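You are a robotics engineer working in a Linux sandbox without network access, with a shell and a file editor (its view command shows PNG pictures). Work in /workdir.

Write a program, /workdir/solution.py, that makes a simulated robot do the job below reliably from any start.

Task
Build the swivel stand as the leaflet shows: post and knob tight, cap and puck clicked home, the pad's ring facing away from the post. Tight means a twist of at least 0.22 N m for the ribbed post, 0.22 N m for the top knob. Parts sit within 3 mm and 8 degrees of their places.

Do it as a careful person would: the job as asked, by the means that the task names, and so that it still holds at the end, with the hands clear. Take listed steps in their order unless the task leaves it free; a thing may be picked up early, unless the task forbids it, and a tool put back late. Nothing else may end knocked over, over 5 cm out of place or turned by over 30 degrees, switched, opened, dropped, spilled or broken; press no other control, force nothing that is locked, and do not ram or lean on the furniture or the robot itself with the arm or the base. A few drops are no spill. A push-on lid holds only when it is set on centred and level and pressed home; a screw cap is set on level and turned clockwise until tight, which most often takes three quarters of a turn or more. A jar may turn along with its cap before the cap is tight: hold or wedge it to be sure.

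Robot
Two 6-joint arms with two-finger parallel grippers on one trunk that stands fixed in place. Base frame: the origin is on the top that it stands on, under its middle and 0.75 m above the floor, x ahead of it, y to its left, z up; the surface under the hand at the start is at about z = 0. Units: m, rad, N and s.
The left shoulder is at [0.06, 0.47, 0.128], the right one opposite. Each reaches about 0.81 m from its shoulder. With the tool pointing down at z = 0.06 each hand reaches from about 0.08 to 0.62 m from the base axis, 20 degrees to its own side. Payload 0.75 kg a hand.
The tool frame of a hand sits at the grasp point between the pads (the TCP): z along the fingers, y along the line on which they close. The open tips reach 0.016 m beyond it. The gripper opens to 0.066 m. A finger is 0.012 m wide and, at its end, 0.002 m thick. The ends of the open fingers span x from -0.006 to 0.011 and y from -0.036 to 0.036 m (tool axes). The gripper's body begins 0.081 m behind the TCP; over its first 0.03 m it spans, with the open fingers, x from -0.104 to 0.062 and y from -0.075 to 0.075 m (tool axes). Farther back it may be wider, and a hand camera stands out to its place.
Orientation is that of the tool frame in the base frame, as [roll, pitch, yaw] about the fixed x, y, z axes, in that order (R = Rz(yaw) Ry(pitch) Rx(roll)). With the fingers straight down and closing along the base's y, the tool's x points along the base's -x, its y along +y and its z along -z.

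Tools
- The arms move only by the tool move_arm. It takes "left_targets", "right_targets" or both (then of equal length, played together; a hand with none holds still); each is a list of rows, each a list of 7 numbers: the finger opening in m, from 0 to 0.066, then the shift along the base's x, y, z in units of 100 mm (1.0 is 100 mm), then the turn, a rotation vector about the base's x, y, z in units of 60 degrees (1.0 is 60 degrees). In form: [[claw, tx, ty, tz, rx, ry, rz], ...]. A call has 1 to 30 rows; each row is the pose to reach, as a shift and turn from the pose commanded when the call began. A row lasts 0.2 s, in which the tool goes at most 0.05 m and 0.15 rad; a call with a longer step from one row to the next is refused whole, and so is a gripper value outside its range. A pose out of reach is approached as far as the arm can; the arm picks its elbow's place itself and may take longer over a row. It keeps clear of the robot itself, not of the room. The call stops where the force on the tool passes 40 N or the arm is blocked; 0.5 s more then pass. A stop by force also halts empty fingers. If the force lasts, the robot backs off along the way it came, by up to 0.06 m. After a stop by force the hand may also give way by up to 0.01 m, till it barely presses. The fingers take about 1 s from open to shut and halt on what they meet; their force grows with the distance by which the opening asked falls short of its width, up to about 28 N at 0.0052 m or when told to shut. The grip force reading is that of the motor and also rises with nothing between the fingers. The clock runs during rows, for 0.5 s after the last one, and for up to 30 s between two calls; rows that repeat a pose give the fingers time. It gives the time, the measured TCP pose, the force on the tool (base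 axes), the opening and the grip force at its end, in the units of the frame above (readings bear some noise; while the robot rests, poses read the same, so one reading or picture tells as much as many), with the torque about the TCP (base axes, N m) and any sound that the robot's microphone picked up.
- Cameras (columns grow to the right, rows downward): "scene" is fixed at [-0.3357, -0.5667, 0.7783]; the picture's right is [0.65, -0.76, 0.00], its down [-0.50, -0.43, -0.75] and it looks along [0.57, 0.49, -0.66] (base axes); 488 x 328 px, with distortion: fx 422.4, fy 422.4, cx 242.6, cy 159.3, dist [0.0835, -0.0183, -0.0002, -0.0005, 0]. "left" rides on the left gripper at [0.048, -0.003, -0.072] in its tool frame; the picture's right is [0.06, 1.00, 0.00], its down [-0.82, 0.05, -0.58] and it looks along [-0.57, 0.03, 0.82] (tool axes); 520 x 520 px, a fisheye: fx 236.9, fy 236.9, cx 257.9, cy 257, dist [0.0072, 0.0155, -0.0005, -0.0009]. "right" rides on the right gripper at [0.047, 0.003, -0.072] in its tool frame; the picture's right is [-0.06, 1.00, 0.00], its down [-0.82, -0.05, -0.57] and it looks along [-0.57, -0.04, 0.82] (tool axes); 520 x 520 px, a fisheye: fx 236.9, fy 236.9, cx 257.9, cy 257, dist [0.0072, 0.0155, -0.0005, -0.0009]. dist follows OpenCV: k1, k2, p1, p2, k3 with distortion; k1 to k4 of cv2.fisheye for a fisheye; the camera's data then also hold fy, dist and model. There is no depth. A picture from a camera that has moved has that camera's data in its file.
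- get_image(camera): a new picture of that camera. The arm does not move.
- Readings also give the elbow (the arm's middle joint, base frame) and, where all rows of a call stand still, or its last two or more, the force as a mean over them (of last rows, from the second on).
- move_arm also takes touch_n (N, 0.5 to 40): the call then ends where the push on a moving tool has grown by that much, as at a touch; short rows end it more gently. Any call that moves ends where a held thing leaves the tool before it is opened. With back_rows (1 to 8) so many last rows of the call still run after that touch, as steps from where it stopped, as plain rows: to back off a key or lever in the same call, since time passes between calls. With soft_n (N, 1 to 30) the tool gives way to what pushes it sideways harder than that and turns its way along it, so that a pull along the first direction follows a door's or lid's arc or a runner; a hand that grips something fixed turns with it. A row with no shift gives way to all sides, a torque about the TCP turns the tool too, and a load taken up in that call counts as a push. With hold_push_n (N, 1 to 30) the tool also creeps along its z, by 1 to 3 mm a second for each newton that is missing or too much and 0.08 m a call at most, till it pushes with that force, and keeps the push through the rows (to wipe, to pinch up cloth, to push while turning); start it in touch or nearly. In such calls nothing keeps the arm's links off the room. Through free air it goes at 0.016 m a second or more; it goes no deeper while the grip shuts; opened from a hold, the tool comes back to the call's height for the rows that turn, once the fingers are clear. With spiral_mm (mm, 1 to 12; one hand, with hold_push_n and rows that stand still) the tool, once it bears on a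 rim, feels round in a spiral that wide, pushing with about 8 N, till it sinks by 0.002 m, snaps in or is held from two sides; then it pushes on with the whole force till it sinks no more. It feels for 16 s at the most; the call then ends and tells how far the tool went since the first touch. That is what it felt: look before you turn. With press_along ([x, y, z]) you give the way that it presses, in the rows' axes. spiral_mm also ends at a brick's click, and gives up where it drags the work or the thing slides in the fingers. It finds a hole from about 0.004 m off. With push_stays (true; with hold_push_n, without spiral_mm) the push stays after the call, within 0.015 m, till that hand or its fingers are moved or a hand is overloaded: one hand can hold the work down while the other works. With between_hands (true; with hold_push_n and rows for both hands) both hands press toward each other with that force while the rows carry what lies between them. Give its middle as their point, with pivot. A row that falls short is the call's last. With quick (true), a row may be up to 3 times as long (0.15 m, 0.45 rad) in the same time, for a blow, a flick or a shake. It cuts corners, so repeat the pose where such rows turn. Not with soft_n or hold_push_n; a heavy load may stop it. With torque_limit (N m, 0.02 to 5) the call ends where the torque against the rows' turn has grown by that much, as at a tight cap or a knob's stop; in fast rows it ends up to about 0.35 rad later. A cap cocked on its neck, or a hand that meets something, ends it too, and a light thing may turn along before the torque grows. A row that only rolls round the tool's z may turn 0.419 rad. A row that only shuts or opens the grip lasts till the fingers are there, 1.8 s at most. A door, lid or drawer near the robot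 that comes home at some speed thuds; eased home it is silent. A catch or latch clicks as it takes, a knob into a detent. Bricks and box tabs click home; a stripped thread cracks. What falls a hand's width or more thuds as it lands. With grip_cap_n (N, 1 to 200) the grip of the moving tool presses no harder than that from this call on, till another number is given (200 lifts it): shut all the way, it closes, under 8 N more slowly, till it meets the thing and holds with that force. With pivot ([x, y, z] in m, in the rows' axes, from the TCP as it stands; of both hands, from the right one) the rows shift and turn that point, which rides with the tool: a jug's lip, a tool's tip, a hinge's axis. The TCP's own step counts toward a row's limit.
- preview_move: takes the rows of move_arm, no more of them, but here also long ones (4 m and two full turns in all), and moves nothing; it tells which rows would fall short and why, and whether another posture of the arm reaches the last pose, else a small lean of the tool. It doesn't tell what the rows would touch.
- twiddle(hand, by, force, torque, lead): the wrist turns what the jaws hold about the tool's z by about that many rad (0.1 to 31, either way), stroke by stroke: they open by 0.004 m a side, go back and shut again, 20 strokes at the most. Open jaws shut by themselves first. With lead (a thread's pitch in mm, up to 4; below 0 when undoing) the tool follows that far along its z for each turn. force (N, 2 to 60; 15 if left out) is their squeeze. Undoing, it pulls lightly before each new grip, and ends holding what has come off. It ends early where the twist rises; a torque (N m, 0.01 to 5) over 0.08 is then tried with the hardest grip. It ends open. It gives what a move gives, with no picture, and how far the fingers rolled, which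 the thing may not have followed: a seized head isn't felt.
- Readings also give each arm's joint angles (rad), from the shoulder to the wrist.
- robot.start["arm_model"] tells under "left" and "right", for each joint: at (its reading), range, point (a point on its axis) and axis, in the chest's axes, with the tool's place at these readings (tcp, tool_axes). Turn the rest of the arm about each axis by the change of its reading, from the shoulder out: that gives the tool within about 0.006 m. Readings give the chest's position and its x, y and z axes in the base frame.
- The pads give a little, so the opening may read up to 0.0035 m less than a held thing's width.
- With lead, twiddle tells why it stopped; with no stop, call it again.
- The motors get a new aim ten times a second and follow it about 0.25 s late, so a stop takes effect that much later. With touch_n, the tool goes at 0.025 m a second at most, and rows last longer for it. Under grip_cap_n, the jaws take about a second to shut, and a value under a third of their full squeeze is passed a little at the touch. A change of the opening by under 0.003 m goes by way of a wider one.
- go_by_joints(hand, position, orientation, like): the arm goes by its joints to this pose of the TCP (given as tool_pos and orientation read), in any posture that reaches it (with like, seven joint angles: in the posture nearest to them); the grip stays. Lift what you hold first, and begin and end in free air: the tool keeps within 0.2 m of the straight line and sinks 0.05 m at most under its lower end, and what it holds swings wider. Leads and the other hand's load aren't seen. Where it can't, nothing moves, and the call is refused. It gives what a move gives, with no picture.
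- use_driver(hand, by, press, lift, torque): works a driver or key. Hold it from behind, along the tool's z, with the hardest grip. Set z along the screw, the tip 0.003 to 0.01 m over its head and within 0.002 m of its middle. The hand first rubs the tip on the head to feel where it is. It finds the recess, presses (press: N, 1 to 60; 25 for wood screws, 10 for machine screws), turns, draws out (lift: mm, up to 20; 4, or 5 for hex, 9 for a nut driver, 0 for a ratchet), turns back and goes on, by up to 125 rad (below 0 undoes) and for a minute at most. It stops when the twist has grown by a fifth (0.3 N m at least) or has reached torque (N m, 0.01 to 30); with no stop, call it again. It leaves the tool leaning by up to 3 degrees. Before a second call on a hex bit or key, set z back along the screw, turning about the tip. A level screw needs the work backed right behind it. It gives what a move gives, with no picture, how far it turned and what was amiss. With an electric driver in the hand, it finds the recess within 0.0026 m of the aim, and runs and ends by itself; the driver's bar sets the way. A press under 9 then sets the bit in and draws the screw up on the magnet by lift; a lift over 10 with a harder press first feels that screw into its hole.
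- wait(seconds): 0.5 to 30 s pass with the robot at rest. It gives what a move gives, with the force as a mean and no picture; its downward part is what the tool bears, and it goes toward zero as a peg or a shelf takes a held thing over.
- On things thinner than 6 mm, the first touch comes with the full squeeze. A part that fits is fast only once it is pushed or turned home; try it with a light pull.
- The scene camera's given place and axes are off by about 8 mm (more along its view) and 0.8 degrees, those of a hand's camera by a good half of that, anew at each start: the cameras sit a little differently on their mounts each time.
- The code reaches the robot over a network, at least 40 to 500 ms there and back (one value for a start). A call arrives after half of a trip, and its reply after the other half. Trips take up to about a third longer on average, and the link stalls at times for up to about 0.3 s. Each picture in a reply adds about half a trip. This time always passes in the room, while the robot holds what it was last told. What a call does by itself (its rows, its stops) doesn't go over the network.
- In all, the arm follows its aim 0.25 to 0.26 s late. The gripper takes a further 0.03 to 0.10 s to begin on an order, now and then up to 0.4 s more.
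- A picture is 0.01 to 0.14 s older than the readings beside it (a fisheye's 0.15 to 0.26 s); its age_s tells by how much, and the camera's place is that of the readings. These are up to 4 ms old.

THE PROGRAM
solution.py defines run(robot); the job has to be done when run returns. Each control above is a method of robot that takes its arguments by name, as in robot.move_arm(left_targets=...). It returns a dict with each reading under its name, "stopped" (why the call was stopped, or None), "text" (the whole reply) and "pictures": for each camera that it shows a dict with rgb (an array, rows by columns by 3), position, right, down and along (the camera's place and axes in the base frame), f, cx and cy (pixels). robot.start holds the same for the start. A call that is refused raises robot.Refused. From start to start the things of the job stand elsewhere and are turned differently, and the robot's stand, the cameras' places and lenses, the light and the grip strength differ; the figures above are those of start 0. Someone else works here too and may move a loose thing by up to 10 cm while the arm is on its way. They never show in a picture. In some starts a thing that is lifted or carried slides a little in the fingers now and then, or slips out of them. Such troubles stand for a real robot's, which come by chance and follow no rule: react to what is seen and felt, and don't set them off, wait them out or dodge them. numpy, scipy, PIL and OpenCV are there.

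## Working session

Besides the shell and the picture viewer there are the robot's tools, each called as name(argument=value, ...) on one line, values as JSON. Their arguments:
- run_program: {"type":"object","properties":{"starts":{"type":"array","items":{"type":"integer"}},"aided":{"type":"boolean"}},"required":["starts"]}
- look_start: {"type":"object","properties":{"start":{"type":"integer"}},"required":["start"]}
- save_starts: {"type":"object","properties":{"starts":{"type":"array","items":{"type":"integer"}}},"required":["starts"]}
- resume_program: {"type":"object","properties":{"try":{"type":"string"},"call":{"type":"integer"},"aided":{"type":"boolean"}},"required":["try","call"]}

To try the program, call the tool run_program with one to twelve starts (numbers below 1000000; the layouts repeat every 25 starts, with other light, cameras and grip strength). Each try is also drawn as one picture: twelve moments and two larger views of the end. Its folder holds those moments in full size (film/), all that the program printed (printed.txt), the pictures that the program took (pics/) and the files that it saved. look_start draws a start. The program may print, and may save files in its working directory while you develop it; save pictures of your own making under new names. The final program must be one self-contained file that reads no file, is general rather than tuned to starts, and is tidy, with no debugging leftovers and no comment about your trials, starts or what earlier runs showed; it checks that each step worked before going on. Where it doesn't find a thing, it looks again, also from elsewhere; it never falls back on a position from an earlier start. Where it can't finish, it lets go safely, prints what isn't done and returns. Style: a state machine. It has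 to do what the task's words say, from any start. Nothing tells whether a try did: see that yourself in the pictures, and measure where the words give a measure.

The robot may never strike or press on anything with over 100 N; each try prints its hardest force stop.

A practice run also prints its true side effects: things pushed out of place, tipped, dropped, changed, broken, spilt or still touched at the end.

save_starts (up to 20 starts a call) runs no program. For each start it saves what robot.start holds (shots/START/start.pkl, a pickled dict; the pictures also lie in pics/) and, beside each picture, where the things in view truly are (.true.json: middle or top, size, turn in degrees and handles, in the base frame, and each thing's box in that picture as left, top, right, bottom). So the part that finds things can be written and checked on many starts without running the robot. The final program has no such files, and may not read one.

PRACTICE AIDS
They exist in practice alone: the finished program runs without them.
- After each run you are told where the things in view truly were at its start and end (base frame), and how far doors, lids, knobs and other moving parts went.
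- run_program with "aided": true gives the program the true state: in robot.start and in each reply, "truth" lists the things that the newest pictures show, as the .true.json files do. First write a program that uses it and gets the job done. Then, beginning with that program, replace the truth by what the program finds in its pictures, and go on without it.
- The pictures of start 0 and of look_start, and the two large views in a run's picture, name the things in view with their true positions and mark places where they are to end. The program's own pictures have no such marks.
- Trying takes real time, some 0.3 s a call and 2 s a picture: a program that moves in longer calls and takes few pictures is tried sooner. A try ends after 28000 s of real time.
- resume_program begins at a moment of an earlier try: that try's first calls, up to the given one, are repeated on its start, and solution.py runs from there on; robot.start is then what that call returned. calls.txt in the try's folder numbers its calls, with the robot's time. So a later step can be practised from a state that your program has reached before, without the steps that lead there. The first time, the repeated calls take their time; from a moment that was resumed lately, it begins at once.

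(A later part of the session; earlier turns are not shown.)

```bash
cd /workdir && cat src/e_world.py src/f_find.py src/g_plan.py
```

```text
# ---------------------------------------------------------------- what is known of the scene

TABLE_LOW, TABLE_HIGH = np.array([-0.05, -0.60]), np.array([0.71, 0.61])
DRIFT = np.array([1.0, 1.2, 1.2, 2.5, 2.5, 2.5]) * 1e-3
ARM_PRIOR = np.r_[0.012, 0.012, 0.012, 0.045, 0.03, 0.035, DRIFT, [6 * MM] * 3, 0.004, 0.004, 0]
PINCH = np.array([3.0, 0, 11]) * MM
FIXTURES = ((np.zeros(2), 0.06), (SHOULDER["left"][:2], 0.10), (SHOULDER["right"][:2], 0.10))


def spread(sideways, yaw=0.0, height=0.0, tilt=0.0):
    """Standard deviations of a pose, from mm and degrees."""
    return np.r_[np.array([sideways, sideways, height]) * MM, np.array([tilt, tilt, yaw]) * DEG]


def covariance(node, sigma):
    """Of a node's unknowns. A body's spread is given in its parent's axes, a held one's about the finger tips."""
    axes = np.eye(len(sigma))
    if isinstance(node, Body):
        axes = adjoint(inverse(node.local) @ pose(PINCH if isinstance(node.parent, Arm) else node.local[:3, 3]))
    return axes @ np.diag(sigma ** 2) @ axes.T


def on_free_table(points):
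    inside = ((points[..., :2] > TABLE_LOW) & (points[..., :2] < TABLE_HIGH)).all(-1)
    return inside & np.all([norm(points[..., :2] - middle) > radius for middle, radius in FIXTURES], axis=0)


def ground(camera, rays, height):
    """Where rays of the camera meet a level plane."""
    rays = rays @ camera[:3, :3].T
    return camera[:3, 3] + rays * ((height - camera[2, 3]) / np.minimum(rays[..., 2:], -0.05))


def small_blobs(photo):
    """Rays to the middles of the small things that stand free on the table, and their likely heights."""
    count, labels, stats, middles = cv2.connectedComponentsWithStats((photo.clutter > 0.5).astype(np.uint8))
    cut = np.bincount(labels[cv2.erode(photo.free, np.ones((5, 5), np.uint8)) == 0], minlength=count) > 0
    camera, rays = photo.camera, photo.lens.rays(middles)
    places = ground(camera, rays, 7 * MM)
    distance = norm(places - camera[:3, 3])
    size = stats[:, 2:4].max(1) * distance / photo.lens.f
    dark = np.bincount(labels.ravel(), photo.colour[..., 0].ravel()) < 0.85 * stats[:, 4]
    good = (~cut & (size > 0.016) & (size < 0.058) & (stats[:, 4] > 0.4 * stats[:, 2] * stats[:, 3])
            & (distance < 1.8 * camera[2, 3]) & on_free_table(places))
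    return rays[good], np.where(dark, 15 * MM, 9 * MM)[good, None]


class World:
    """The bodies, and one Kalman filter over their poses and the arms' errors."""

    def __init__(self, arms):
        self.arms, self.bodies, self.nodes, self.P, self.last_view = arms, [], [], np.zeros((0, 0)), {}
        for arm in arms:
            self.reset(arm, ARM_PRIOR)

    def reset(self, node, sigma):
        if node not in self.nodes:
            node.slot = slice(len(self.P), len(self.P) + len(sigma))
            self.nodes, self.P = self.nodes + [node], np.pad(self.P, (0, len(sigma)))
        self.P[node.slot], self.P[:, node.slot] = 0, 0
        self.loosen(node, sigma)

    def loosen(self, node, sigma):
        self.P[node.slot, node.slot] += covariance(node, sigma)

    def group(self, body):
        return [other for other in self.bodies if other.rests_on(body)]

    def put(self, body, parent, local, sigma):
        body.parent, body.local = parent, local
        if body not in self.bodies:
            self.bodies.append(body)
        self.reset(body, sigma)

    def effect(self, node, *posture):
        """The twist of a node, about the base's origin, for each of the filter's unknowns."""
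        J = self.effect(node.parent) if node.parent else np.zeros((6, len(self.P)))
        J[:, node.slot] = node.effect(*posture)
        return J

    def correct(self, step):
        for node in self.nodes:
            node.correct(step[node.slot])

    def step(self, H, g, gone):
        """One Gauss-Newton step of an update that has already gone some way from the prior."""
        step = -np.linalg.solve(np.eye(len(g)) + self.P @ H, self.P @ g + gone)
        self.correct(step)
        return gone + step

    def calibrate(self, photos):
        """Find the arms' errors roughly, so that blobs seen in several photos fall on the same spots."""
        blobs = [small_blobs(photo) for photo in photos]
        source = np.repeat(np.arange(len(photos)), [len(rays) for rays, _ in blobs])
        gone = np.zeros(len(self.P))
        for scale in np.geomspace(30 * MM, 5 * MM, 24):
            places, J = [], []
            for photo, (rays, heights) in zip(photos, blobs):
                camera, effect = photo.camera, self.effect(photo.arm, photo.q)
                for place in ground(camera, rays, heights):
                    sight = place - camera[:3, 3]
                    places.append(place[:2])
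                    J.append(np.c_[np.eye(2), -sight[:2] / sight[2]] @ np.c_[np.eye(3), -skew(place)] @ effect)
            places, J = np.array(places), np.array(J)
            pairs = (source[:, None] != source) / (1 + (norm(places[:, None] - places) / scale) ** 2) ** 3
            pairs /= np.sqrt(np.outer(1 + pairs.sum(1), 1 + pairs.sum(1))) * (scale / 7) ** 2
            coupling = np.diag(pairs.sum(1)) - pairs
            H = sum(J[:, k].T @ coupling @ J[:, k] for k in (0, 1))
            gone = self.step(H, sum(J[:, k].T @ coupling @ places[:, k] for k in (0, 1)), gone)
        self.P = np.linalg.solve(np.eye(len(H)) + self.P @ H / 16, self.P)

    def absorb(self, photo, reaches=(6, 3, 2)):
        """Update everything from one photo; gives the agreement of each body that it shows well enough."""
        arm = photo.arm
        kept = 0.97 * np.exp(-norm(photo.q - self.last_view.get(arm, np.inf)) / 0.4)
        drift = slice(arm.slot.start + 6, arm.slot.start + 12)
        self.P[drift] *= kept
        self.P[:, drift] *= kept
        self.P[drift, drift] += np.diag(DRIFT ** 2) * (1 - kept ** 2)
        arm.correct(np.r_[np.zeros(6), (kept - 1) * arm.drift, np.zeros(6)])
        self.last_view[arm], trusted = photo.q, self.bodies
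        for _ in range(2):
            gone = np.zeros(len(self.P))
            for reach in reaches:
                edges = find_edges(photo, photo.camera, self.bodies, self.bodies, reach)
                for _ in range(3):
                    H, g = self.evidence(photo, {body: edges[body] for body in trusted}, reach / 2)
                    gone = self.step(H, g, gone)
            agreement = {b: e.agreement(photo.camera, b.T) for b, e in edges.items() if e.expected > 10}
            doubtful = [body for body in trusted if agreement.get(body, 1) < 0.3]
            if not doubtful or trusted is not self.bodies:
                break
            trusted = [body for body in trusted if body not in doubtful]
            self.correct(-gone)
        self.P = np.linalg.solve(np.eye(len(H)) + self.P @ H, self.P)
        self.P = (self.P + self.P.T) / 2
        trace_photo(self, photo, edges, agreement)  # DEV
        return agreement

    def refit(self, photo, body, starts, sigma):
        """Fit a body and what it carries to one photo from each of the starts (poses on its parent), and move
        it if one of them does clearly better than its present pose."""
        group, camera, present, fits = self.group(body), photo.camera, body.local, []
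        near = [other for other in self.bodies if norm(other.T[:2, 3] - body.T[:2, 3]) < 0.15]
        for start in [present] + starts:
            body.local = start
            prior = self.P[body.slot, body.slot] if start is present else covariance(body, sigma)
            gone = np.zeros(6)
            for reach in (10, 5, 2):
                edges = find_edges(photo, camera, group, near, reach)
                for _ in range(2):
                    H, g = self.evidence(photo, edges, reach / 2)
                    step = -np.linalg.solve(np.eye(6) + prior @ H[body.slot, body.slot], prior @ g[body.slot] + gone)
                    body.correct(step)
                    gone += step
            shares = [e.agreement(camera, b.T) for b, e in edges.items()]
            fits.append((np.average(shares, weights=[e.expected + 1e-6 for e in edges.values()]), body.local))
        score, best = max(fits, key=lambda fit: fit[0])
        body.local = present
        if score > fits[0][0] + 0.12:
            note("      refit", body.kind, fits[0][0], score, twist_between(present, best) * 1e3)  # DEV
            self.put(body, body.parent, best, sigma / 2)

    def evidence(self, photo, edges, scale):
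        H, g = np.zeros_like(self.P), np.zeros(len(self.P))
        camera, camera_effect = photo.camera, self.effect(photo.arm, photo.q)
        for body, outline in edges.items():
            if len(outline.points) > 5:
                T = body.T
                A = adjoint(pose(-T[:3, 3])) @ (self.effect(body) - camera_effect)
                own_H, own_g = outline.normal_equations(camera, T, scale)
                soften = np.linalg.inv(np.eye(6) + own_H @ outline.bias(camera, T, photo.lens.f))
                H, g = H + A.T @ soften @ own_H @ A, g + A.T @ soften @ own_g
        return H, g


# ---------------------------------------------------------------- finding parts on the table

CELL = 2 * MM
# The turns (degrees) at which a kind's footprint is sought, and further ones that give the same footprint.
FOOTPRINT_TURNS = {"collar": range(0, 360, 10), "link": range(0, 180, 6), "socket": range(0, 180, 30),
                   "pad in holder": range(0, 180, 6), "leaflet": range(-20, 21, 2)}
ALIASES = {"plate": range(0, 90, 15), "link": (0, 180), "pad in holder": (0, 180), "socket": (0, 45, 90, 135)}
TALL = ("cradle", "socket", "post")


def hidden_by(bodies, photo):
    """Which pixels of the photo the bodies cover."""
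    camera, size = photo.camera, photo.free.shape[0]
    pixels = np.indices((size // 2, size // 2))[::-1].reshape(2, -1).T * 2 + 0.5
    depth = cast(bodies, camera[:3, 3], photo.lens.rays(pixels) @ camera[:3, :3].T)[0]
    covered = np.isfinite(depth).astype(np.uint8).reshape(size // 2, -1)
    return cv2.dilate(cv2.resize(covered, (size, size), interpolation=cv2.INTER_NEAREST), np.ones((5, 5), np.uint8))


def corners(solids):
    return np.vstack([apply(s.frame, list(itertools.product(*np.c_[-s.half, s.half], (s.low, s.high)))) for s in solids])


def turned_on_table(solids, yaw):
    """The pose in which the thing stands on the table's origin with its middle."""
    points = corners(solids)
    return pose(R=rz(yaw)) @ pose((points.min(0) + points.max(0)) * [-0.5, -0.5, 0])


def footprint(solids, T):
    """A template that rewards clutter under the thing and bare table round it."""
    half = int(abs(apply(T, corners(solids))[:, :2]).max() / CELL) + 6
    grid = (np.indices((2 * half + 1,) * 2).reshape(2, -1).T - half) * CELL
    depth = cast([Body("", solids, T)], 20 * UP, unit(np.c_[grid, np.full(len(grid), -20.0)]))[0]
    inside = np.isfinite(depth).reshape(2 * half + 1, -1).astype(np.float32)
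    near, far = (cv2.dilate(inside, cv2.getStructuringElement(cv2.MORPH_ELLIPSE, (n, n))) for n in (3, 11))
    return (inside / inside.sum() - (far - near) / (far - near).sum()) / 2


class Search:
    """Looks for parts in what some photos show besides the bodies already known."""

    def __init__(self, known, photos):
        self.known, self.photos = known, photos
        self.cameras = {photo: photo.camera for photo in photos}
        self.open = {photo: photo.free & ~hidden_by(known, photo) for photo in photos}
        self.low, self.high = self.occupancy(5 * MM), self.occupancy(18 * MM)

    def occupancy(self, height):
        """A plan of the table at that height: 1 for clutter, -1 for none and 0 where no photo tells."""
        grid = np.stack(np.meshgrid(*map(np.arange, TABLE_LOW, TABLE_HIGH, (CELL, CELL)), [height], indexing="ij"), -1)[:, :, 0]
        total = weights = 0
        for photo, camera in self.cameras.items():
            points = apply(inverse(camera), grid)
            pixels = photo.lens.project(points)
            weight = sample(self.open[photo], pixels, cv2.INTER_NEAREST) * np.minimum(camera[2, 3] / norm(points), 0.85) ** 4
            total, weights = total + weight * sample(photo.clutter, pixels), weights + weight
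        sure = np.clip((total / (weights + 1e-9) - 0.55) / 0.25, -1, 1)
        return (sure * np.minimum(1, weights / 0.08) * on_free_table(grid)).astype(np.float32)

    def guesses(self, kind, count):
        plan = self.high if kind in TALL else self.low
        yaws, solids = np.array(FOOTPRINT_TURNS.get(kind, (0,))) * DEG, SHAPES[kind]
        matches = np.array([cv2.filter2D(plan, -1, footprint(solids, turned_on_table(solids, yaw)),
                                         borderType=cv2.BORDER_CONSTANT) for yaw in yaws])
        best = matches.max(0)
        for _ in range(count):
            row, column = np.unravel_index(best.argmax(), best.shape)
            if best[row, column] < 0.35:
                return
            yaw, place = yaws[matches[:, row, column].argmax()], np.r_[TABLE_LOW + CELL * np.array([row, column]), 0]
            yield [Body(kind, solids, shifted(turned_on_table(solids, yaw + alias * DEG), place))
                   for alias in ALIASES.get(kind, (0,))]
            cv2.circle(best, (int(column), int(row)), 10, 0, -1)

    def best_photos(self, body, count=4):
        def merit(photo):
            sight = apply(inverse(self.cameras[photo]), body.T[:3, 3] + [[0, 0, 0.01], [0.012, 0, 0], [-0.006, 0.01, 0], [-0.006, -0.01, 0]])
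            return sample(self.open[photo], photo.lens.project(sight), cv2.INTER_NEAREST).mean() ** 2 / norm(sight[0])
        return [photo for photo in sorted(self.photos, key=merit, reverse=True)[:count] if merit(photo) > 0]

    def fit(self, body):
        """Slide and turn the body onto the edges near it; gives how well it then explains the photos."""
        photos, edges = self.best_photos(body), {}
        bodies = [body] + [other for other in self.known if norm(other.T[:2, 3] - body.T[:2, 3]) < 0.25]
        prior = np.diag(spread(6, 15) ** 2)
        for reach in (6, 3, 2):
            edges = {self.cameras[p].tobytes(): (self.cameras[p], find_edges(p, self.cameras[p], [body], bodies, reach)[body]) for p in photos}
            for _ in range(3):
                terms = [e.normal_equations(camera, body.T, reach / 2) for camera, e in edges.values()]
                H, g = sum((t[0] for t in terms), np.zeros((6, 6))), sum((t[1] for t in terms), np.zeros(6))
                body.local = nudged(body.local, -np.linalg.solve(np.eye(6) + prior @ H, prior @ g))
        outline = np.mean([e.agreement(camera, body.T, 1.5) for camera, e in edges.values()] or 0)
        paint = np.mean([self.likeness(body, photo) for photo in photos] or 0)
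        body.detail = outline, paint  # DEV
        return (outline + paint) / 2

    def likeness(self, body, photo):
        """How well (0 to 1) the colours on and round the body suit its paints."""
        camera = self.cameras[photo]
        outline = photo.lens.project(apply(inverse(camera) @ body.T, corners(body.solids)))
        low, high = (np.clip(a, 0, len(photo.free) - 1).astype(int) for a in (outline.min(0) - 7, outline.max(0) + 7))
        window = np.s_[low[1]:high[1] + 1, low[0]:high[0] + 1]
        pixels = np.mgrid[window][::-1].transpose(1, 2, 0)
        paint = cast([body], camera[:3, 3], photo.lens.rays(pixels.reshape(-1, 2)) @ camera[:3, :3].T)[1].reshape(pixels.shape[:2])
        red, green, blue = cv2.split(photo.colour[window])
        clutter, usable = photo.clutter[window], self.open[photo][window] > 0
        near, far = (cv2.dilate((paint > 0).astype(np.uint8), np.ones((n, n), np.uint8)) > 0 for n in (3, 11))
        dark, reddish = np.clip((0.95 - red) / 0.2, 0, 1), np.clip(red / (green + 0.01) - 1.8, 0, 1)
        bright = np.clip((red - 0.6) / 0.3, 0, 1) * clutter * (1 - reddish)
        white = np.exp(-0.5 * ((blue - 1.13) / 0.14) ** 2)
        suits = np.select([(paint == DARK) | (paint == DARK_SIDE), paint == WHITE, paint == STEEL, paint == RED, paint >= CREAM],
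                          [dark, bright * (0.4 + 0.6 * white), bright * (1 - 0.3 * white), reddish, bright], -1)
        on, beside = usable & (suits >= 0), usable & far & ~near
        return suits[on].sum() / (on.sum() + 1) * (1 - clutter[beside].sum() / (beside.sum() + 1))

    def find(self, kinds):
        """One body for as many of the kinds as can be made out."""
        spots, fits = [], {}
        for kind in dict.fromkeys(kinds):
            for trials in self.guesses(kind, len(kinds) + 3):
                score, body = max(((self.fit(body), body) for body in trials), key=lambda fit: fit[0])
                spot = next((k for k, p in enumerate(spots) if norm(p - body.T[:2, 3]) < 0.02), len(spots))
                spots[spot:spot + 1] = spots[spot:spot + 1] or [body.T[:2, 3]]
                if score > fits.get((kind, spot), (0.45,))[0]:
                    fits[kind, spot] = score, body
        scores = np.array([[fits.get((kind, k), (0,))[0] for k in range(len(spots))] for kind in kinds])
        self.fits = fits  # DEV
        return [fits[kinds[i], k][1] for i, k in zip(*linear_sum_assignment(-scores)) if scores[i, k] > 0]


# ---------------------------------------------------------------- the leaflet's steps

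ANY_TURN = tuple(range(0, 360, 15))


@dataclass(frozen=True)
class Grip:
    """How a part is held: the finger tips' place on it and its width there (mm), and the hand's headings."""
    tips: tuple
    width: float
    headings: tuple = ANY_TURN
    most_lean: float = 40

    def tool(self, heading, lean, screw=False):
        """The tool's pose in the part's frame; what is to be screwed is held on the wrist's axis."""
        rise = 5 * (np.cos(lean * DEG) + abs(np.sin(lean * DEG)))
        pinch = pose((np.array(self.tips) + rise * UP) * MM, rz(heading * DEG) @ ry(-lean * DEG) @ DOWN)
        return pinch @ pose((0 if screw else -3 * MM, 0, -11 * MM))


GRIPS = {
    "plate": Grip((0, 0, 26), 21.5), "slug": Grip((0, 0, 6.5), 27), "cover": Grip((0, 0, 27), 40, most_lean=30),
    "trim": Grip((0, 0, 2), 41), "post": Grip((0, 0, 20), 38), "glide": Grip((0, 0, 2), 38),
    "collar": Grip((0, 0, 7), 47, (-15, 0, 15, 165, 180, 195)), "knob": Grip((0, 0, 4), 37.5),
    "cradle": Grip((0, 0, 16), 35.5), "link": Grip((-19, 0, 4), 17, (0, 180)), "puck": Grip((0, 0, 5.5), 27.5),
    "cap": Grip((0, 0, 2.5), 17.5), "socket": Grip((0, 0, 20), 20, (0, 180)), "pad": Grip((0, 0, 103), 7.5, (0, 180)),
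}


@dataclass(eq=False)
class Step:
    """A part goes onto its carrier from above. Sizes in mm: its seat there, and how far above the seat
    the two first meet (entry) and it is clear of the carrier (clear)."""
    name: str
    kind: str
    carrier: str
    seat: tuple
    entry: float
    clear: float
    turns: tuple = ANY_TURN
    fixing: str = "rests"
    body: Body = None
    done: bool = False
    setbacks: int = 0


def leaflet_steps():
    return [Step(f"slug {k + 1}", "slug", "plate", (*at, 8), 4.5, 5) for k, at in enumerate(POCKETS)] + [
        Step("cover", "cover", "plate", (0, 0, 5), 24, 55),
        Step("trim ring", "trim", "plate", (0, 0, 39), 6.5, 21),
        Step("post", "post", "plate", (0, 0, 47), 13, 13, fixing="screws"),
        Step("lower glide ring", "glide", "post", (0, 0, 40), 32, 46),
        Step("collar", "collar", "post", (0, 0, 48), 24, 38),
        Step("upper glide ring", "glide", "post", (0, 0, 65), 7, 21),
        Step("knob", "knob", "post", (0, 0, 73), 13, 13, fixing="screws"),
        Step("cradle", "cradle", "collar", (*ROUND_PIN, 9), 13, 13),
        Step("link", "link", "collar", (*SQUARE_PIN, 9), 15, 25, turns=(0,)),
        Step("puck", "puck", "cradle", (0, 0, 21.5), 4, 4, fixing="clicks"),
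        Step("cap", "cap", "collar", (*SQUARE_PIN, 25), 8, 8, fixing="clicks"),
        Step("socket", "socket", "link", (*LINK_PIN, 15.5), 11, 12, turns=(0, 180)),
        Step("pad", "pad", "socket", (0, 0, 14), 22, 22, turns=(0,))]


# ---------------------------------------------------------------- keeping clear of things

WALL_X, WALL_Y = 0.705, 0.612
PASSING, CLOSE = 14 * MM, 2.5 * MM


def lattice(low, high, step):
    """Points on the surface of a box, from mm."""
    axes = [np.linspace(a, b, int(np.ceil((b - a) / step)) + 1) for a, b in zip(low, high)]
    points = np.array(list(itertools.product(*axes)))
    return points[(np.isclose(points, low) | np.isclose(points, high)).any(1)] * MM


HAND_BODY = np.vstack([lattice((-45, -80, -125), (66, 80, -76), 23), lattice((-130, -40, -160), (-45, 40, -76), 23),
                       lattice((30, -22, -76), (72, 22, -54), 22), lattice((-50, -50, -250), (50, 50, -150), 50)])
FINGER_BODY = np.array([(x, y, 16 - back) for back in (0, 5, 11, 18, 26, 36, 48, 62, 78)
                        for x in np.linspace(-1.5 - 0.37 * back, 9 + 0.22 * back, 3)
                        for y in (0, min(2.5 + 0.47 * back, 40))]) * MM


def hand_points(opening):
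    return np.vstack([HAND_BODY] + [finger_points(FINGER_BODY, opening, side) for side in (1, -1)])


def surface_points(solids):
    return np.vstack([s.points(np.c_[rim, np.full(len(rim), level), np.zeros(len(rim))])[0]
                      for s in solids for rim in [s.rim(0.012)] for level in (0, 1)])


def clearance(points, bodies, far=0.05):
    """The least distance from the points to the bodies, the walls, the mast and the arms' feet."""
    least = min(far, WALL_X - points[:, 0].max(), WALL_Y - points[:, 1].max())
    low, high = points.min(0) - far, points.max(0) + far
    for body in bodies + FURNITURE:
        T = body.T
        box_corners = apply(T, corners(body.solids))
        first, last = box_corners.min(0), box_corners.max(0)
        if (first < high).all() and (last > low).all():
            near = points[((points > first - far) & (points < last + far)).all(1)]
            for solid in body.solids:
                least = solid.distance(apply(inverse(T @ solid.frame), near)).min(initial=least)
    return least


FURNITURE = [Body("mast", [disc(56, 0, 30, DARK), disc(32, 0, 1000, DARK)], pose())] + [
    Body("foot", [box((102, 102), 75, 0, 20, DARK), disc(72, 0, 170, DARK)], pose(SHOULDER[hand] * [1, 1, 0])) for hand in HANDS]


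def posture_margin(arm, q):
    """Below zero where a joint is beyond its limit or the upper arm leans back too near the wall."""
    corner = SHOULDER[arm.hand] + rz(SIDE[arm.hand] * q[0])[:, 0] * 0.3 * np.sin(q[1])
    return min((q - JOINT_MIN).min(), (JOINT_MAX - q).min(), 10 * (WALL_Y - 0.065 - corner[1]))


def pose_cost(arm, T, rise, points, obstacles):
    """How awkward it is to come down from that far above onto the pose T; infinite where it can't be done."""
    postures = [arm.joints(shifted(T, height * UP)) for height in (0, rise)]
    margin = min(posture_margin(arm, q) for q in postures)
    if margin < 0.06:
        return np.inf
    placed = apply(T, points)
    room = clearance(np.vstack([placed + height * UP for height in np.arange(0, rise + 0.01, 0.015)]), obstacles)
    if room < CLOSE or placed[:, 2].min() < 0:
        return np.inf
    return 0.25 * abs(postures[0][5]) + abs(postures[0][3]) + 6 * max(0, 0.35 - margin) + 120 * max(0, 0.012 - room)


def hand_pose(hand, x, y, z, heading, lean=0):
    """A pose of the left hand with the fingers down, or its mirror image for the right."""
    return pose((x, -SIDE[hand] * y, z), rz(-SIDE[hand] * heading * DEG) @ ry(-lean * DEG) @ DOWN)


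def find_route(arm, goal, points, obstacles):
    """Joint angles along a way to the goal on which the points of the hand stay clear, or None."""
    start, dice = arm.T, np.random.default_rng(0)
    wanted = min([PASSING] + [clearance(apply(T, points), obstacles) - MM for T in (start, goal)])
    least_margin = min(0, posture_margin(arm, arm.q))

    def raised(T, height):
        return shifted(T, max(0, height - T[2, 3]) * UP)

    def detour():
        share, bearing, reach = dice.uniform(), dice.uniform(0, 1.5), dice.uniform(0.28, 0.48)
        via = hand_pose(arm.hand, 0.06 + reach * np.cos(bearing), 0.47 - reach * np.sin(bearing), dice.uniform(0.08, 0.3), -bearing / DEG)
        roll = SIDE[arm.hand] * (share * arm.q[5] + (1 - share) * arm.joints(goal)[5])
        return [shifted(start, dice.choice([0, 0.04, 0.1]) * UP), via @ pose(R=rz(roll)),
                shifted(goal, dice.choice([0, 0.04, 0.1]) * UP), goal]

    def length(way):
        return norm(np.diff([T[:3, 3] for T in [start] + way], axis=0)).sum()

    ways = [[raised(start, z), raised(goal, z), goal] for z in np.arange(min(start[2, 3], goal[2, 3]), 0.32, 0.02)]
    for way in sorted(ways + [detour() for _ in range(250)], key=lambda way: length(way) + 0.05 * len(way)):
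        path = [arm.q]
        for T in way:
            path += arm.line(path[-1], T)
        if min(posture_margin(arm, q) for q in path) >= least_margin:
            swept = np.vstack([apply(arm.true_pose(q), points) for q in path])
            if swept[:, 2].min() > min(0.008, apply(start, points)[:, 2].min() - MM) and clearance(swept, obstacles, PASSING) >= wanted:
                return path[1:]
    return None
```

```bash
cd /workdir && cat src/h_task.py src/i_job.py dev.py tmp/sol_dev.py; ls runs; df -h /workdir | tail -1
```

```text
# ---------------------------------------------------------------- handling parts

PARK = (0.33, 0.47, 0.24, 0)
SURVEY = ((0.20, 0.10, 0.21, -80), (0.31, 0.04, 0.2, -50), (0.42, 0.13, 0.21, 0, 8), (0.45, 0.28, 0.21, -60),
          (0.47, 0.42, 0.21, 10, 8), (0.30, 0.42, 0.21, 60), (0.33, 0.22, 0.22, 0), (0.19, 0.19, 0.2, -50, -8))
HOVER = 15 * MM
THREAD, TIGHT = 4 * MM, 0.42
# How a part may have moved in the fingers between two looks, in the tool's axes.
SLIP = np.array([0.6 * MM, 0.15 * MM, 0.6 * MM, 0.3 * DEG, 1.5 * DEG, 0.3 * DEG])
HAND_SOLIDS = [box((98, 80), 0, -160, -76, DARK, at=(-32, 0)), box((30, 45), 0, -76, -20, DARK)]


@dataclass
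class Move:
    """A part, the arm and grip (the tool's pose on it) that take it, and the poses where it may end."""
    body: Body
    arm: Arm
    tool: np.ndarray
    goals: list
    step: Step = None


class Fitter:
    """What the two hands can do with the parts."""

    def __init__(self, robot):
        self.arms = [Arm(robot, hand) for hand in HANDS]
        self.world = World(self.arms)

    def part(self, kind):
        return next((body for body in self.world.bodies if body.kind == kind), None)

    def held(self, arm):
        return next((body for body in self.world.bodies if body.parent is arm), None)

    def others(self, *bodies):
        return [other for other in self.world.bodies if other not in bodies]

    def mate(self, arm):
        return self.arms[arm is self.arms[0]]

    def look(self, arm, reaches=(8, 4, 2)):
        return self.world.absorb(arm.photograph(), reaches)

    def travel(self, arm, goal, opening=None, rest=2):
        load, points = self.held(arm), hand_points(max(arm.width, opening or 0))
        if load:
            points = np.vstack([points, apply(load.local, surface_points(load.solids))])
        path = find_route(arm, goal, points, self.others(load) + [Body("hand", HAND_SOLIDS, self.mate(arm).T)])
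        if path is None:
            raise Setback(f"the {arm.hand} arm finds no free way")
        arm.opening = arm.opening if opening is None else opening
        arm.follow(path, rest=rest)

    def park(self, arm):
        home = hand_pose(arm.hand, *PARK)
        if norm(arm.T[:3, 3] - home[:3, 3]) > 0.04:
            self.travel(arm, home)

    def survey(self):
        photos = []
        for arm in self.arms:
            arm.anchor()
        self.park(self.arms[1])
        for arm in self.arms:
            for view in SURVEY:
                self.travel(arm, hand_pose(arm.hand, *view))
                photos.append(arm.photograph())
            self.park(arm)
        world = self.world
        world.calibrate(photos)
        small = ["slug"] * 4 + ["trim", "glide", "glide", "puck", "cap", "knob"]
        for stages in ([small + ["plate", "cover"]], [["leaflet", "pad in holder"], ["plate", "cover", "collar", "link"], small + ["post", "cradle", "socket"]]):
            world.bodies = []
            for kinds in stages:
                for body in Search(world.bodies, photos).find(kinds):
                    world.put(body, None, body.T, spread(4, 4))
            for photo in photos:
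                world.absorb(photo, (6, 3, 2))
        holder = self.part("pad in holder")
        holder.kind, holder.solids = "holder", SHAPES["holder"]
        world.put(Body("pad", SHAPES["pad"], None), holder, pose(7 * MM * UP), spread(1, 1, 0.3, 1))

    def goals(self, step):
        seat = self.part(step.carrier).T @ pose(np.array(step.seat) * MM)
        if step.kind == "collar":
            away = seat[:3, 3] - SHOULDER["right"]
            return [seat @ pose(R=rz(np.arctan2(away[1], away[0]) - yaw_of(seat) - a * DEG)) for a in (90, 75)]
        return [seat @ pose(R=rz(a * DEG)) for a in step.turns]

    def plan_move(self, body, goals, step=None):
        """The best arm and grip for taking the body to one of the goals, or None."""
        grip, obstacles, plans = GRIPS[body.kind], self.others(body), []
        screw, rise = bool(step) and step.fixing == "screws", HOVER + (step.clear * MM if step else 0)
        wide, narrow = hand_points(min(OPEN, (grip.width + 20) * MM)), hand_points((grip.width + 8) * MM)
        for lean in (0,) if screw else (0, 10, -10, 20, -20, 30, -30, 40, -40):
            if abs(lean) > grip.most_lean or plans and min(plan[0] for plan in plans) < 0.06 * abs(lean) + 0.3:
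                break
            for arm in self.arms:
                costs = {}
                for heading in grip.headings:
                    tool = grip.tool(heading, lean, screw)
                    cost = pose_cost(arm, body.T @ tool, 0.04, wide, obstacles) + 0.06 * abs(lean)
                    for goal in goals if np.isfinite(cost) else ():
                        key = ((goal @ tool).round(3) + 0.0).tobytes()
                        if key not in costs:
                            costs[key] = pose_cost(arm, shifted(goal @ tool, 3 * MM * UP), rise, narrow, obstacles)
                        plans.append((cost + costs[key], arm, tool))
        best = min(plans, key=lambda plan: plan[0], default=(np.inf,))
        return Move(body, *best[1:], goals, step) if np.isfinite(best[0]) else None

    def pick(self, arm, body, tool):
        grip, world = GRIPS[body.kind], self.world
        self.park(self.mate(arm))
        rise = corners(body.solids)[:, 2].max() - grip.tips[2] * MM + HOVER
        self.travel(arm, shifted(body.T @ tool, rise * UP), min(OPEN, (grip.width + 20) * MM))
        world.loosen(body, spread(2, 2))
        if self.look(arm).get(body, 0) < 0.4:
            raise Setback(f"the {body.kind} is not where it was")
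        arm.go(shifted(body.T @ tool, 0.5 * MM * UP), pace=0.4, rest=1)
        arm.settle(body.T @ tool, PINCH, 1.2 * MM, 1.0 * MM)
        arm.open_to(0, rest=1)
        local, wanted, tips = inverse(arm.T) @ body.T, inverse(tool), np.array(grip.tips) * MM
        note("pick", body.kind, arm.hand, "lean", tilt_of(tool) / DEG, "width", arm.width, "off", twist_between(inverse(tool), local) * 1e3)  # DEV
        if abs(arm.width - grip.width * MM) > 4.5 * MM:
            raise Setback(f"the fingers missed the {body.kind}")
        world.put(body, arm, shifted(wanted, (apply(local, tips) - apply(wanted, tips)) * [1, 0, 1]), spread(1, 2, 0.7, 1.5))
        arm.go(shifted(arm.T, (0.04 if body.kind == "pad" else 0.02) * UP), pace=0.5)
        seen = self.look(arm)
        note("   in hand", seen.get(body), twist_between(wanted, body.local) * 1e3)  # DEV

    def best_goal(self, arm, body, goals, rise):
        points, obstacles = hand_points(arm.width + 8 * MM), self.others(body)
        costs = [pose_cost(arm, shifted(goal @ inverse(body.local), 5 * MM * UP), rise - 5 * MM, points, obstacles) for goal in goals]
        if not np.isfinite(min(costs)):
            raise Setback(f"the {body.kind} can't be brought to its place as it is held")
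        return goals[np.argmin(costs)]

    def release(self, arm, body, parent, local):
        arm.press(0)
        arm.open_to(arm.width + 12 * MM)
        self.world.put(body, parent, local, spread(0.7, 2, 1, 1) if parent else spread(2, 3))
        rise = corners(body.solids)[:, 2].max() - GRIPS[body.kind].tips[2] * MM + HOVER
        arm.go(shifted(arm.T, rise * UP), pace=0.5)
        return self.look(arm).get(body, 0)

    def set_down(self, arm, body, goals):
        goal = self.best_goal(arm, body, goals, HOVER)
        self.travel(arm, shifted(goal @ inverse(body.local), 0.02 * UP))
        self.world.loosen(body, 2 * SLIP)
        self.look(arm)
        arm.follow(arm.line(arm.q, shifted(goal @ inverse(body.local), -2.5 * MM * UP)), pace=0.25, free=False)
        return self.release(arm, body, None, pose(body.T[:3, 3] * [1, 1, 0], rz(yaw_of(body.T))))

    def watch(self, arm, place):
        """Bring a hand's camera to where it sees the place from the side."""
        towards = unit((place - SHOULDER[arm.hand]) * [1, 1, 0])
        R = rz(np.arctan2(towards[1], towards[0])) @ ry(-25 * DEG) @ DOWN
        self.travel(arm, pose(place - 0.135 * towards + 0.015 * UP, R), OPEN)

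    def insert(self, arm, body, step):
        carrier, world = self.part(step.carrier), self.world
        seat = inverse(carrier.T) @ self.best_goal(arm, body, self.goals(step), step.clear * MM + HOVER)
        cameras = [arm, self.mate(arm)] if step.kind == "pad" else [arm]

        def tool(height):
            return shifted(carrier.T @ seat @ inverse(body.local), height * UP)

        def offset():
            return (body.T - carrier.T @ seat)[:3, 3]

        def look(scale):
            world.loosen(self.part("plate"), spread(0.5, 0.5))
            if self.part("collar").parent not in (None, arm):
                world.loosen(self.part("collar"), spread(0, 1.5))
            world.loosen(body, scale * SLIP)
            for camera in cameras:
                seen = self.look(camera)
                note("      look", camera.hand, seen.get(body), seen.get(carrier), offset() * 1e3, truth_offset(body))  # DEV

        self.travel(arm, tool(step.clear * MM + HOVER))
        for camera in cameras[1:]:
            self.watch(camera, body.T[:3, 3])
        look(2.5)
        entry = step.entry * MM
        arm.go(tool(entry + 7 * MM), pace=0.4)
        arm.line_up(tool(entry), body.local[:3, 3], 1.2 * MM)
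        look(0.5)
        for attempt in range(8):
            foot, level = body.local[:3, 3], (carrier.T @ seat)[2, 3] + entry
            if attempt:
                arm.swing_to(foot, level + 5 * MM)
            arm.line_up(tool(entry), foot, 0.4 * MM)
            before = offset()  # DEV
            arm.swing_to(foot, level - 6 * MM)
            note("   peck", before * 1e3, offset() * 1e3, "entry", step.entry, "F", arm.reply[arm.hand + "_force"])  # DEV
            look(0.5)
            if offset()[2] < entry - 2 * MM:
                break
        else:
            raise Setback(f"the {step.name} does not go on")
        if entry > 5 * MM:
            arm.follow(arm.line(arm.q, tool(-4 * MM)), pace=0.2, free=False)
            note("   down", offset() * 1e3, "F", arm.reply[arm.hand + "_force"])  # DEV
        return seat

    def free_rolls(self, arm, body):
        """The least and the most that the wrist can roll to where it is."""
        points, obstacles, ends = np.vstack([HAND_BODY]), self.others(body), []
        for way in (-1, 1):
            angle = arm.roll
            while way * angle < 2.6 and clearance(apply(arm.T @ pose(R=rz(angle + way * 0.1 - arm.roll)), points), obstacles) > 0.01:
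                angle += way * 0.1
            ends.append(angle)
        return ends

    def screw(self, arm, body):
        """Turn the part clockwise, stroke by stroke and under a light push, until it resists."""
        first, last = self.free_rolls(arm, body)
        width, turned = arm.width, 0.0
        while turned < 32:
            arm.press(9)
            while arm.roll < last - 0.01:
                step = min(0.75, last - arm.roll)
                torque, turned = arm.roll_to(arm.roll + step), turned + step
                note("      roll", turned, torque, arm.T[2, 3] * 1e3, arm.reply[arm.hand + "_force"], true_of(body.kind, 0), true_of("plate", 0)[2])  # DEV
                if torque > 0.25:
                    torques = [arm.roll_to(arm.roll + 0.06) for _ in range(3)]
                    note("      twist", torques, true_of(body.kind, 0), true_of("plate", 0)[2])  # DEV
                    if np.mean(torques) > TIGHT:
                        return
            arm.press(0)
            arm.open_to(width + 12 * MM)
            arm.roll_to(first)
            arm.open_to(0)
        raise Setback(f"the {body.kind} does not come tight")


# ---------------------------------------------------------------- the state machine

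SITES = [p for p in itertools.product(np.arange(0.18, 0.27, 0.01), np.arange(-0.06, 0.02, 0.01), [0])
         if norm(p[:2] - SHOULDER["right"][:2]) < 0.495 and norm(p[:2] - SHOULDER["left"][:2]) < 0.53]
KEEP_OUT = {"slug": 0.086, "cover": 0.08, "trim": 0.09, "post": 0.11, "link": 0.13, "socket": 0.13}


def upright_at(places):
    return [pose(place, rz(a * DEG)) for place in places for a in ANY_TURN]


class Job(Fitter):
    """Each state is a method that does its work and gives the next state."""

    def __init__(self, robot):
        super().__init__(robot)
        self.steps, self.site, self.move = leaflet_steps(), None, None

    def loose(self):
        return [body for body in self.world.bodies if body.kind in GRIPS and (not body.parent or body.parent.kind == "holder")]

    def blockers(self, site):
        return [body for body in self.loose() if body.kind != "plate"
                and norm(apply(body.T, surface_points(body.solids))[:, :2] - site[:2]).min() < KEEP_OUT.get(body.kind, 0.105)]

    def plan_aside(self, body):
        """A move of the body to a free place that an arm reaches with ease."""
        radius, places = norm(surface_points(body.solids)[:, :2]).max(), []
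        for arm in self.arms:
            spots = [SHOULDER[arm.hand] * [1, 1, 0] + reach * rz(SIDE[arm.hand] * bearing)[:, 0]
                     for reach in np.arange(0.26, 0.45, 0.03) for bearing in np.arange(0, 1.4, 0.08)]
            free = (p for p in sorted(spots, key=lambda p: norm(p - body.T[:3, 3]))
                    if norm(p - self.site) > radius + 0.14 and clearance(p[None] + 5 * MM * UP, self.others(body), 0.2) > radius + 0.035)
            places += itertools.islice(free, 1)
        return self.plan_move(body, upright_at(places))

    def begin(self):
        self.survey()
        self.site = min(map(np.array, SITES), key=lambda p: len(self.blockers(p)) + norm(p - (0.21, -0.01, 0)))
        return self.plan

    def plan(self):
        checkpoint(self, "plan")  # DEV
        plate, step = self.part("plate"), next((step for step in self.steps if not step.done), None)
        if step is None:
            return self.finish
        if norm(plate.T[:3, 3] - self.site) > 0.025:
            blockers = self.blockers(self.site)
            self.move = self.plan_aside(blockers[0]) if blockers else self.plan_move(plate, upright_at([self.site]))
        else:
            goals = self.goals(step)
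            body = min((b for b in self.loose() if b.kind == step.kind), key=lambda b: norm(b.T[:3, 3] - goals[0][:3, 3]))
            self.move = self.plan_move(body, goals, step) or self.plan_aside(body)
        if not self.move:
            raise Setback("no way is found to go on")
        return self.take

    def take(self):
        move = self.move
        self.pick(move.arm, move.body, move.tool)
        return self.fit if move.step else self.put_down

    def put_down(self):
        seen = self.set_down(self.move.arm, self.move.body, self.move.goals)
        note("   set down", seen, truth_offset(self.move.body))  # DEV
        return self.plan

    def fit(self):
        checkpoint(self, "fit")  # DEV
        arm, body, step = self.move.arm, self.move.body, self.move.step
        seat = self.insert(arm, body, step)
        if step.fixing == "screws":
            self.screw(arm, body)
        if step.fixing == "clicks":
            for force in (8, 14, 20, 26):
                arm.press(force, 1)
                note("   press", force, arm.T[2, 3] * 1e3, arm.reply[arm.hand + "_force"], true_of(body.kind, 0))  # DEV
        seen = self.release(arm, body, self.part(step.carrier), seat)
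        note("   seen", seen, twist_between(seat, body.local) * 1e3, true_of(body.kind, body.T[:3, 3]))  # DEV
        step.body, step.done = body, True
        return self.plan

    def finish(self):
        for arm in self.arms:
            self.park(arm)
import glob,pickle,sys,time
for f in sorted(glob.glob('/workdir/src/*.py')): exec(compile(open(f).read(),f,'exec'))
np.set_printoptions(precision=2,suppress=True,linewidth=200)
def readpose(r,h): return pose(r[h+'_tool_pos'],Rotation.from_euler('xyz',r[h+'_orientation']).as_matrix())
def campose(p): 
    U,_,V=np.linalg.svd(np.stack([p['right'],p['down'],p['along']],1)); return pose(p['position'],U@V)
def sheet(ims,cols,path='/workdir/tmp/a.png'):
    ims=list(ims)
    while len(ims)%cols: ims.append(np.zeros_like(ims[0]))
    cv2.imwrite(path,np.vstack([np.hstack(ims[i:i+cols]) for i in range(0,len(ims),cols)]))
def overlay(rgb,lens,cam,E,k=2,gamma=0.6):
    im=cv2.resize((255*(rgb[...,::-1]/255.)**gamma).astype(np.uint8),None,fx=k,fy=k,interpolation=cv2.INTER_CUBIC)
    for b,e in E.items():
        u=lens.project(apply(inverse(cam)@b.T,e.points)); r=e.errors(cam,b.T)
        for (x,y),v in zip((u+.5)*k-.5,r): cv2.circle(im,(int(x*16),int(y*16)),16,(0,255,0) if abs(v)<.6 else (0,255,255) if abs(v)<1.2 else (0,0,255),-1,cv2.LINE_AA,4)
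    return im
def crop_overlay(rgb,lens,cam,E,b,n=400,pad=12):
    u=lens.project(apply(inverse(cam)@b.T,E[b].points)) if len(E[b].points) else lens.project(apply(inverse(cam)@b.T,np.zeros((1,3))))
    c=(u.max(0)+u.min(0))/2; h=(u.max(0)-u.min(0)).max()/2+pad; k=n/2/h
    M=np.array([[k,0,n/2-k*c[0]],[0,k,n/2-k*c[1]]])
    im=cv2.warpAffine((255*(rgb[...,::-1]/255.)**.6).astype(np.uint8),M,(n,n),flags=cv2.INTER_CUBIC)
    for bb,e in E.items():
        u=lens.project(apply(inverse(cam)@bb.T,e.points)); r=e.errors(cam,bb.T)
        for (x,y),v in zip(u*k+M[:,2],r): cv2.circle(im,(int(x*16),int(y*16)),18,(0,255,0) if abs(v)<.6 else (0,255,255) if abs(v)<1.2 else (0,0,255),-1,cv2.LINE_AA,4)
    return im[::-1,::-1].copy()
MOVES=[]
def trace_move(arm,start,goal,heading,run,free):
    MOVES.append(dict(h=arm.hand,start=start,goal=goal,heading=heading,run=run,free=free,q=arm.q,aim=arm.aim.copy(),bias=arm.bias.copy(),slack=arm.slack.copy(),F=np.r_[arm.reply[arm.hand+'_force'],arm.reply[arm.hand+'_torque']],t=arm.reply['clock']))
class Rec:
    "records every call, so that a try can be replayed offline"
    def __init__(s,robot,n=0):
        s.r=robot; s.start=robot.start; s.Refused=robot.Refused; s.n=n; s.f=open('rec.pkl','wb'); s.truth=robot.start.get('truth'); s.dump('start',{},robot.start)
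    def dump(s,name,kw,r):
        r=dict(r); r['pictures']={c:{**p,'rgb':cv2.imencode('.png',p['rgb'])[1]} for c,p in (r.get('pictures') or {}).items()}
        pickle.dump((s.n,name,kw,r),s.f); s.f.flush()
    def __getattr__(s,name):
        if name.startswith('_') or name in('r',): raise AttributeError(name)
        def call(**kw):
            r=getattr(s.r,name)(**kw); s.n+=1; s.dump(name,kw,r)
            if r.get('truth'): s.truth=r['truth']
            for line in r['text'].split('\n'):
                if name!='get_image' and not re.match(r'(clock|left_|right_|chest|stops so far|(left|right) joints allow)',line): note('      TEXT',line[:200])
            return r
        return call
    def __getstate__(s): return {'n':s.n}
    def __setstate__(s,d): s.__dict__.update(d)
def load_rec(d):
    f=open(d+'/rec.pkl','rb'); out=[]
    while True:
        try: out.append(pickle.load(f))
        except Exception: return out
def decoded(r):
    r=dict(r); r['pictures']={c:{**p,'rgb':cv2.imdecode(p['rgb'],1)} for c,p in r['pictures'].items()}; return r
class Replay:
    Refused=KeyError
    def __init__(s,d,n=None):
        s.L=load_rec(d); s.start=decoded(s.L[0][3]); s.n0=s.L[0][0]; s.n=s.n0 if n is None else n
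    def __getattr__(s,name):
        if name.startswith('_') or name=='L': raise AttributeError(name)
        def call(**kw):
            s.n+=1; n,nm,k,r=s.L[s.n-s.n0]; assert nm==name,(n,nm,name); return decoded(r)
        return call
def trace_photo(*a): pass
NAMES={'round base plate':'plate','steel slug':'slug','base cover':'cover','silver trim ring':'trim','white glide ring':'glide','two armed collar':'collar','pinned link':'link','pad socket':'socket','ring marked pad':'pad','watch cradle':'cradle','ribbed post':'post','top knob':'knob','red pin cap':'cap','white watch puck':'puck'}
def truth_bodies(T):
    B=[]
    for t in T:
        if t['name'] not in NAMES: continue
        k=NAMES[t['name']]; R=rz(t['yaw']*DEG); B.append(Body(k,SHAPES[k],pose(np.r_[t['centre'][:2],t['foot_top_z'][0]]+R[:,0]*{'collar':-0.0155,'link':0.0445}.get(k,0),R)))
    return B
def survey_of(d,n=16):
    R=Replay(d); A={h:Arm(R,h) for h in HANDS}; P=[]
    for k,name,kw,r in R.L:
        if name=='get_image' and len(P)<n: R.n=k-1; P.append(A[kw['camera']].photograph())
    import json
    return World(list(A.values())),P,truth_bodies(json.load(open(f'/workdir/shots/{int(d.split("start")[-1])%25}/pics/000_scene.true.json'))['things'])
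import os,re
LOG=None
def note(*a):
    global LOG
    if LOG is None: LOG=open('notes.txt','w') if '/runs/' in os.getcwd() else sys.stdout
    print(f'[{ROBOT[0].n if ROBOT else ""}]',*[round(float(x),3) if isinstance(x,float) else x for x in a],file=LOG,flush=True)
ROBOT=[]
def trace_photo(W,photo,edges,ag):
    if ROBOT and '/runs/' in os.getcwd():
        with open('looks.pkl','ab') as f: pickle.dump((ROBOT[0].n,photo.camera,[(b.kind,b.T,isinstance(b.parent,Arm),e.points.astype('f'),e.errors(photo.camera,b.T).astype('f'),ag.get(b)) for b,e in edges.items()]),f)
def true_of(kind,near):
    T=[t for t in (ROBOT[0].truth or []) if NAMES.get(t['name'])==kind]
    if T:
        t=min(T,key=lambda t:norm(np.array(t['centre'])-near)); return t['centre'],t['foot_top_z'],t['yaw'],t['tilt']
    return (None,)*4
def checkpoint(obj,tag):
    pickle.dump(obj,open(f'ck_{ROBOT[0].n}.pkl','wb')); note('CHECKPOINT',tag)
def restore(robot,d,n):
    obj=pickle.load(open(f'/workdir/runs/{d}/ck_{n}.pkl','rb')); robot=Rec(robot,n); ROBOT[:]=[robot]
    for a in obj.arms: a.robot=robot
    return obj
def show_looks(d,ns,cols=3,n=520,crop=None,dots=True):
    R={k:r for k,name,kw,r in load_rec(d) if name=='get_image'}; L={}; f=open(d+'/looks.pkl','rb')
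    while True:
        try: x=pickle.load(f); L[x[0]]=x
        except Exception: break
    ims=[]
    for k in ns:
        k=max(j for j in R if j<=k); p=list(decoded(R[k])['pictures'].values())[0]; lens=Lens(p); cx,cy,h=crop or (260,260,260); s=n/2/h; M=np.array([[-s,0,n/2+s*cx],[0,-s,n/2+s*cy]])
        im=cv2.warpAffine((255*(p['rgb'][...,::-1]/255.)**.65).astype(np.uint8),M,(n,n),flags=cv2.INTER_CUBIC)
        if k in L and dots:
            for kind,T,held,pts,err,ag in L[k][2]:
                for (x,y),v in zip(lens.project(apply(inverse(L[k][1])@T,pts))*-s+M[:,2],err): cv2.circle(im,(int(x*16),int(y*16)),13,(0,255,0) if abs(v)<.6 else (0,255,255) if abs(v)<1.2 else (0,0,255),-1,cv2.LINE_AA,4)
        cv2.putText(im,str(k),(3,18),0,.6,(0,255,255),1); ims.append(im)
    sheet(ims,cols)

def truth_offset(body):
    B=[b for b in truth_bodies(ROBOT[0].truth or []) if b.kind==body.kind]
    if B:
        b=min(B,key=lambda b:norm(b.T[:3,3]-body.T[:3,3])); return 'est-true '+str(((body.T-b.T)[:3,3]*1e3).round(1))+f' tilt {tilt_of(body.T)/DEG:.1f}/{true_of(body.kind,body.T[:3,3])[3]}'
import sys; sys.path.insert(0,'/workdir')
from dev import *
def run(robot):
    robot=Rec(robot); ROBOT[:]=[robot]; J=Job(robot); state=J.begin
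    while state: state=state()
002_start1
004_start0
005_start0
005_start5
006_start5
007_start13
007_start20
007_start3
007_start8
008_start1
008_start2
008_start3
008_start6
009_start4
009_start7
010_start0
010_start13
010_start5
011_start0
012_start0
013_start0
013_start13
013_start5
014_start0
014_start13
014_start5
015_start0
015_start13
015_start5
/dev/vda        252G  2.5G   79G   3% /
```

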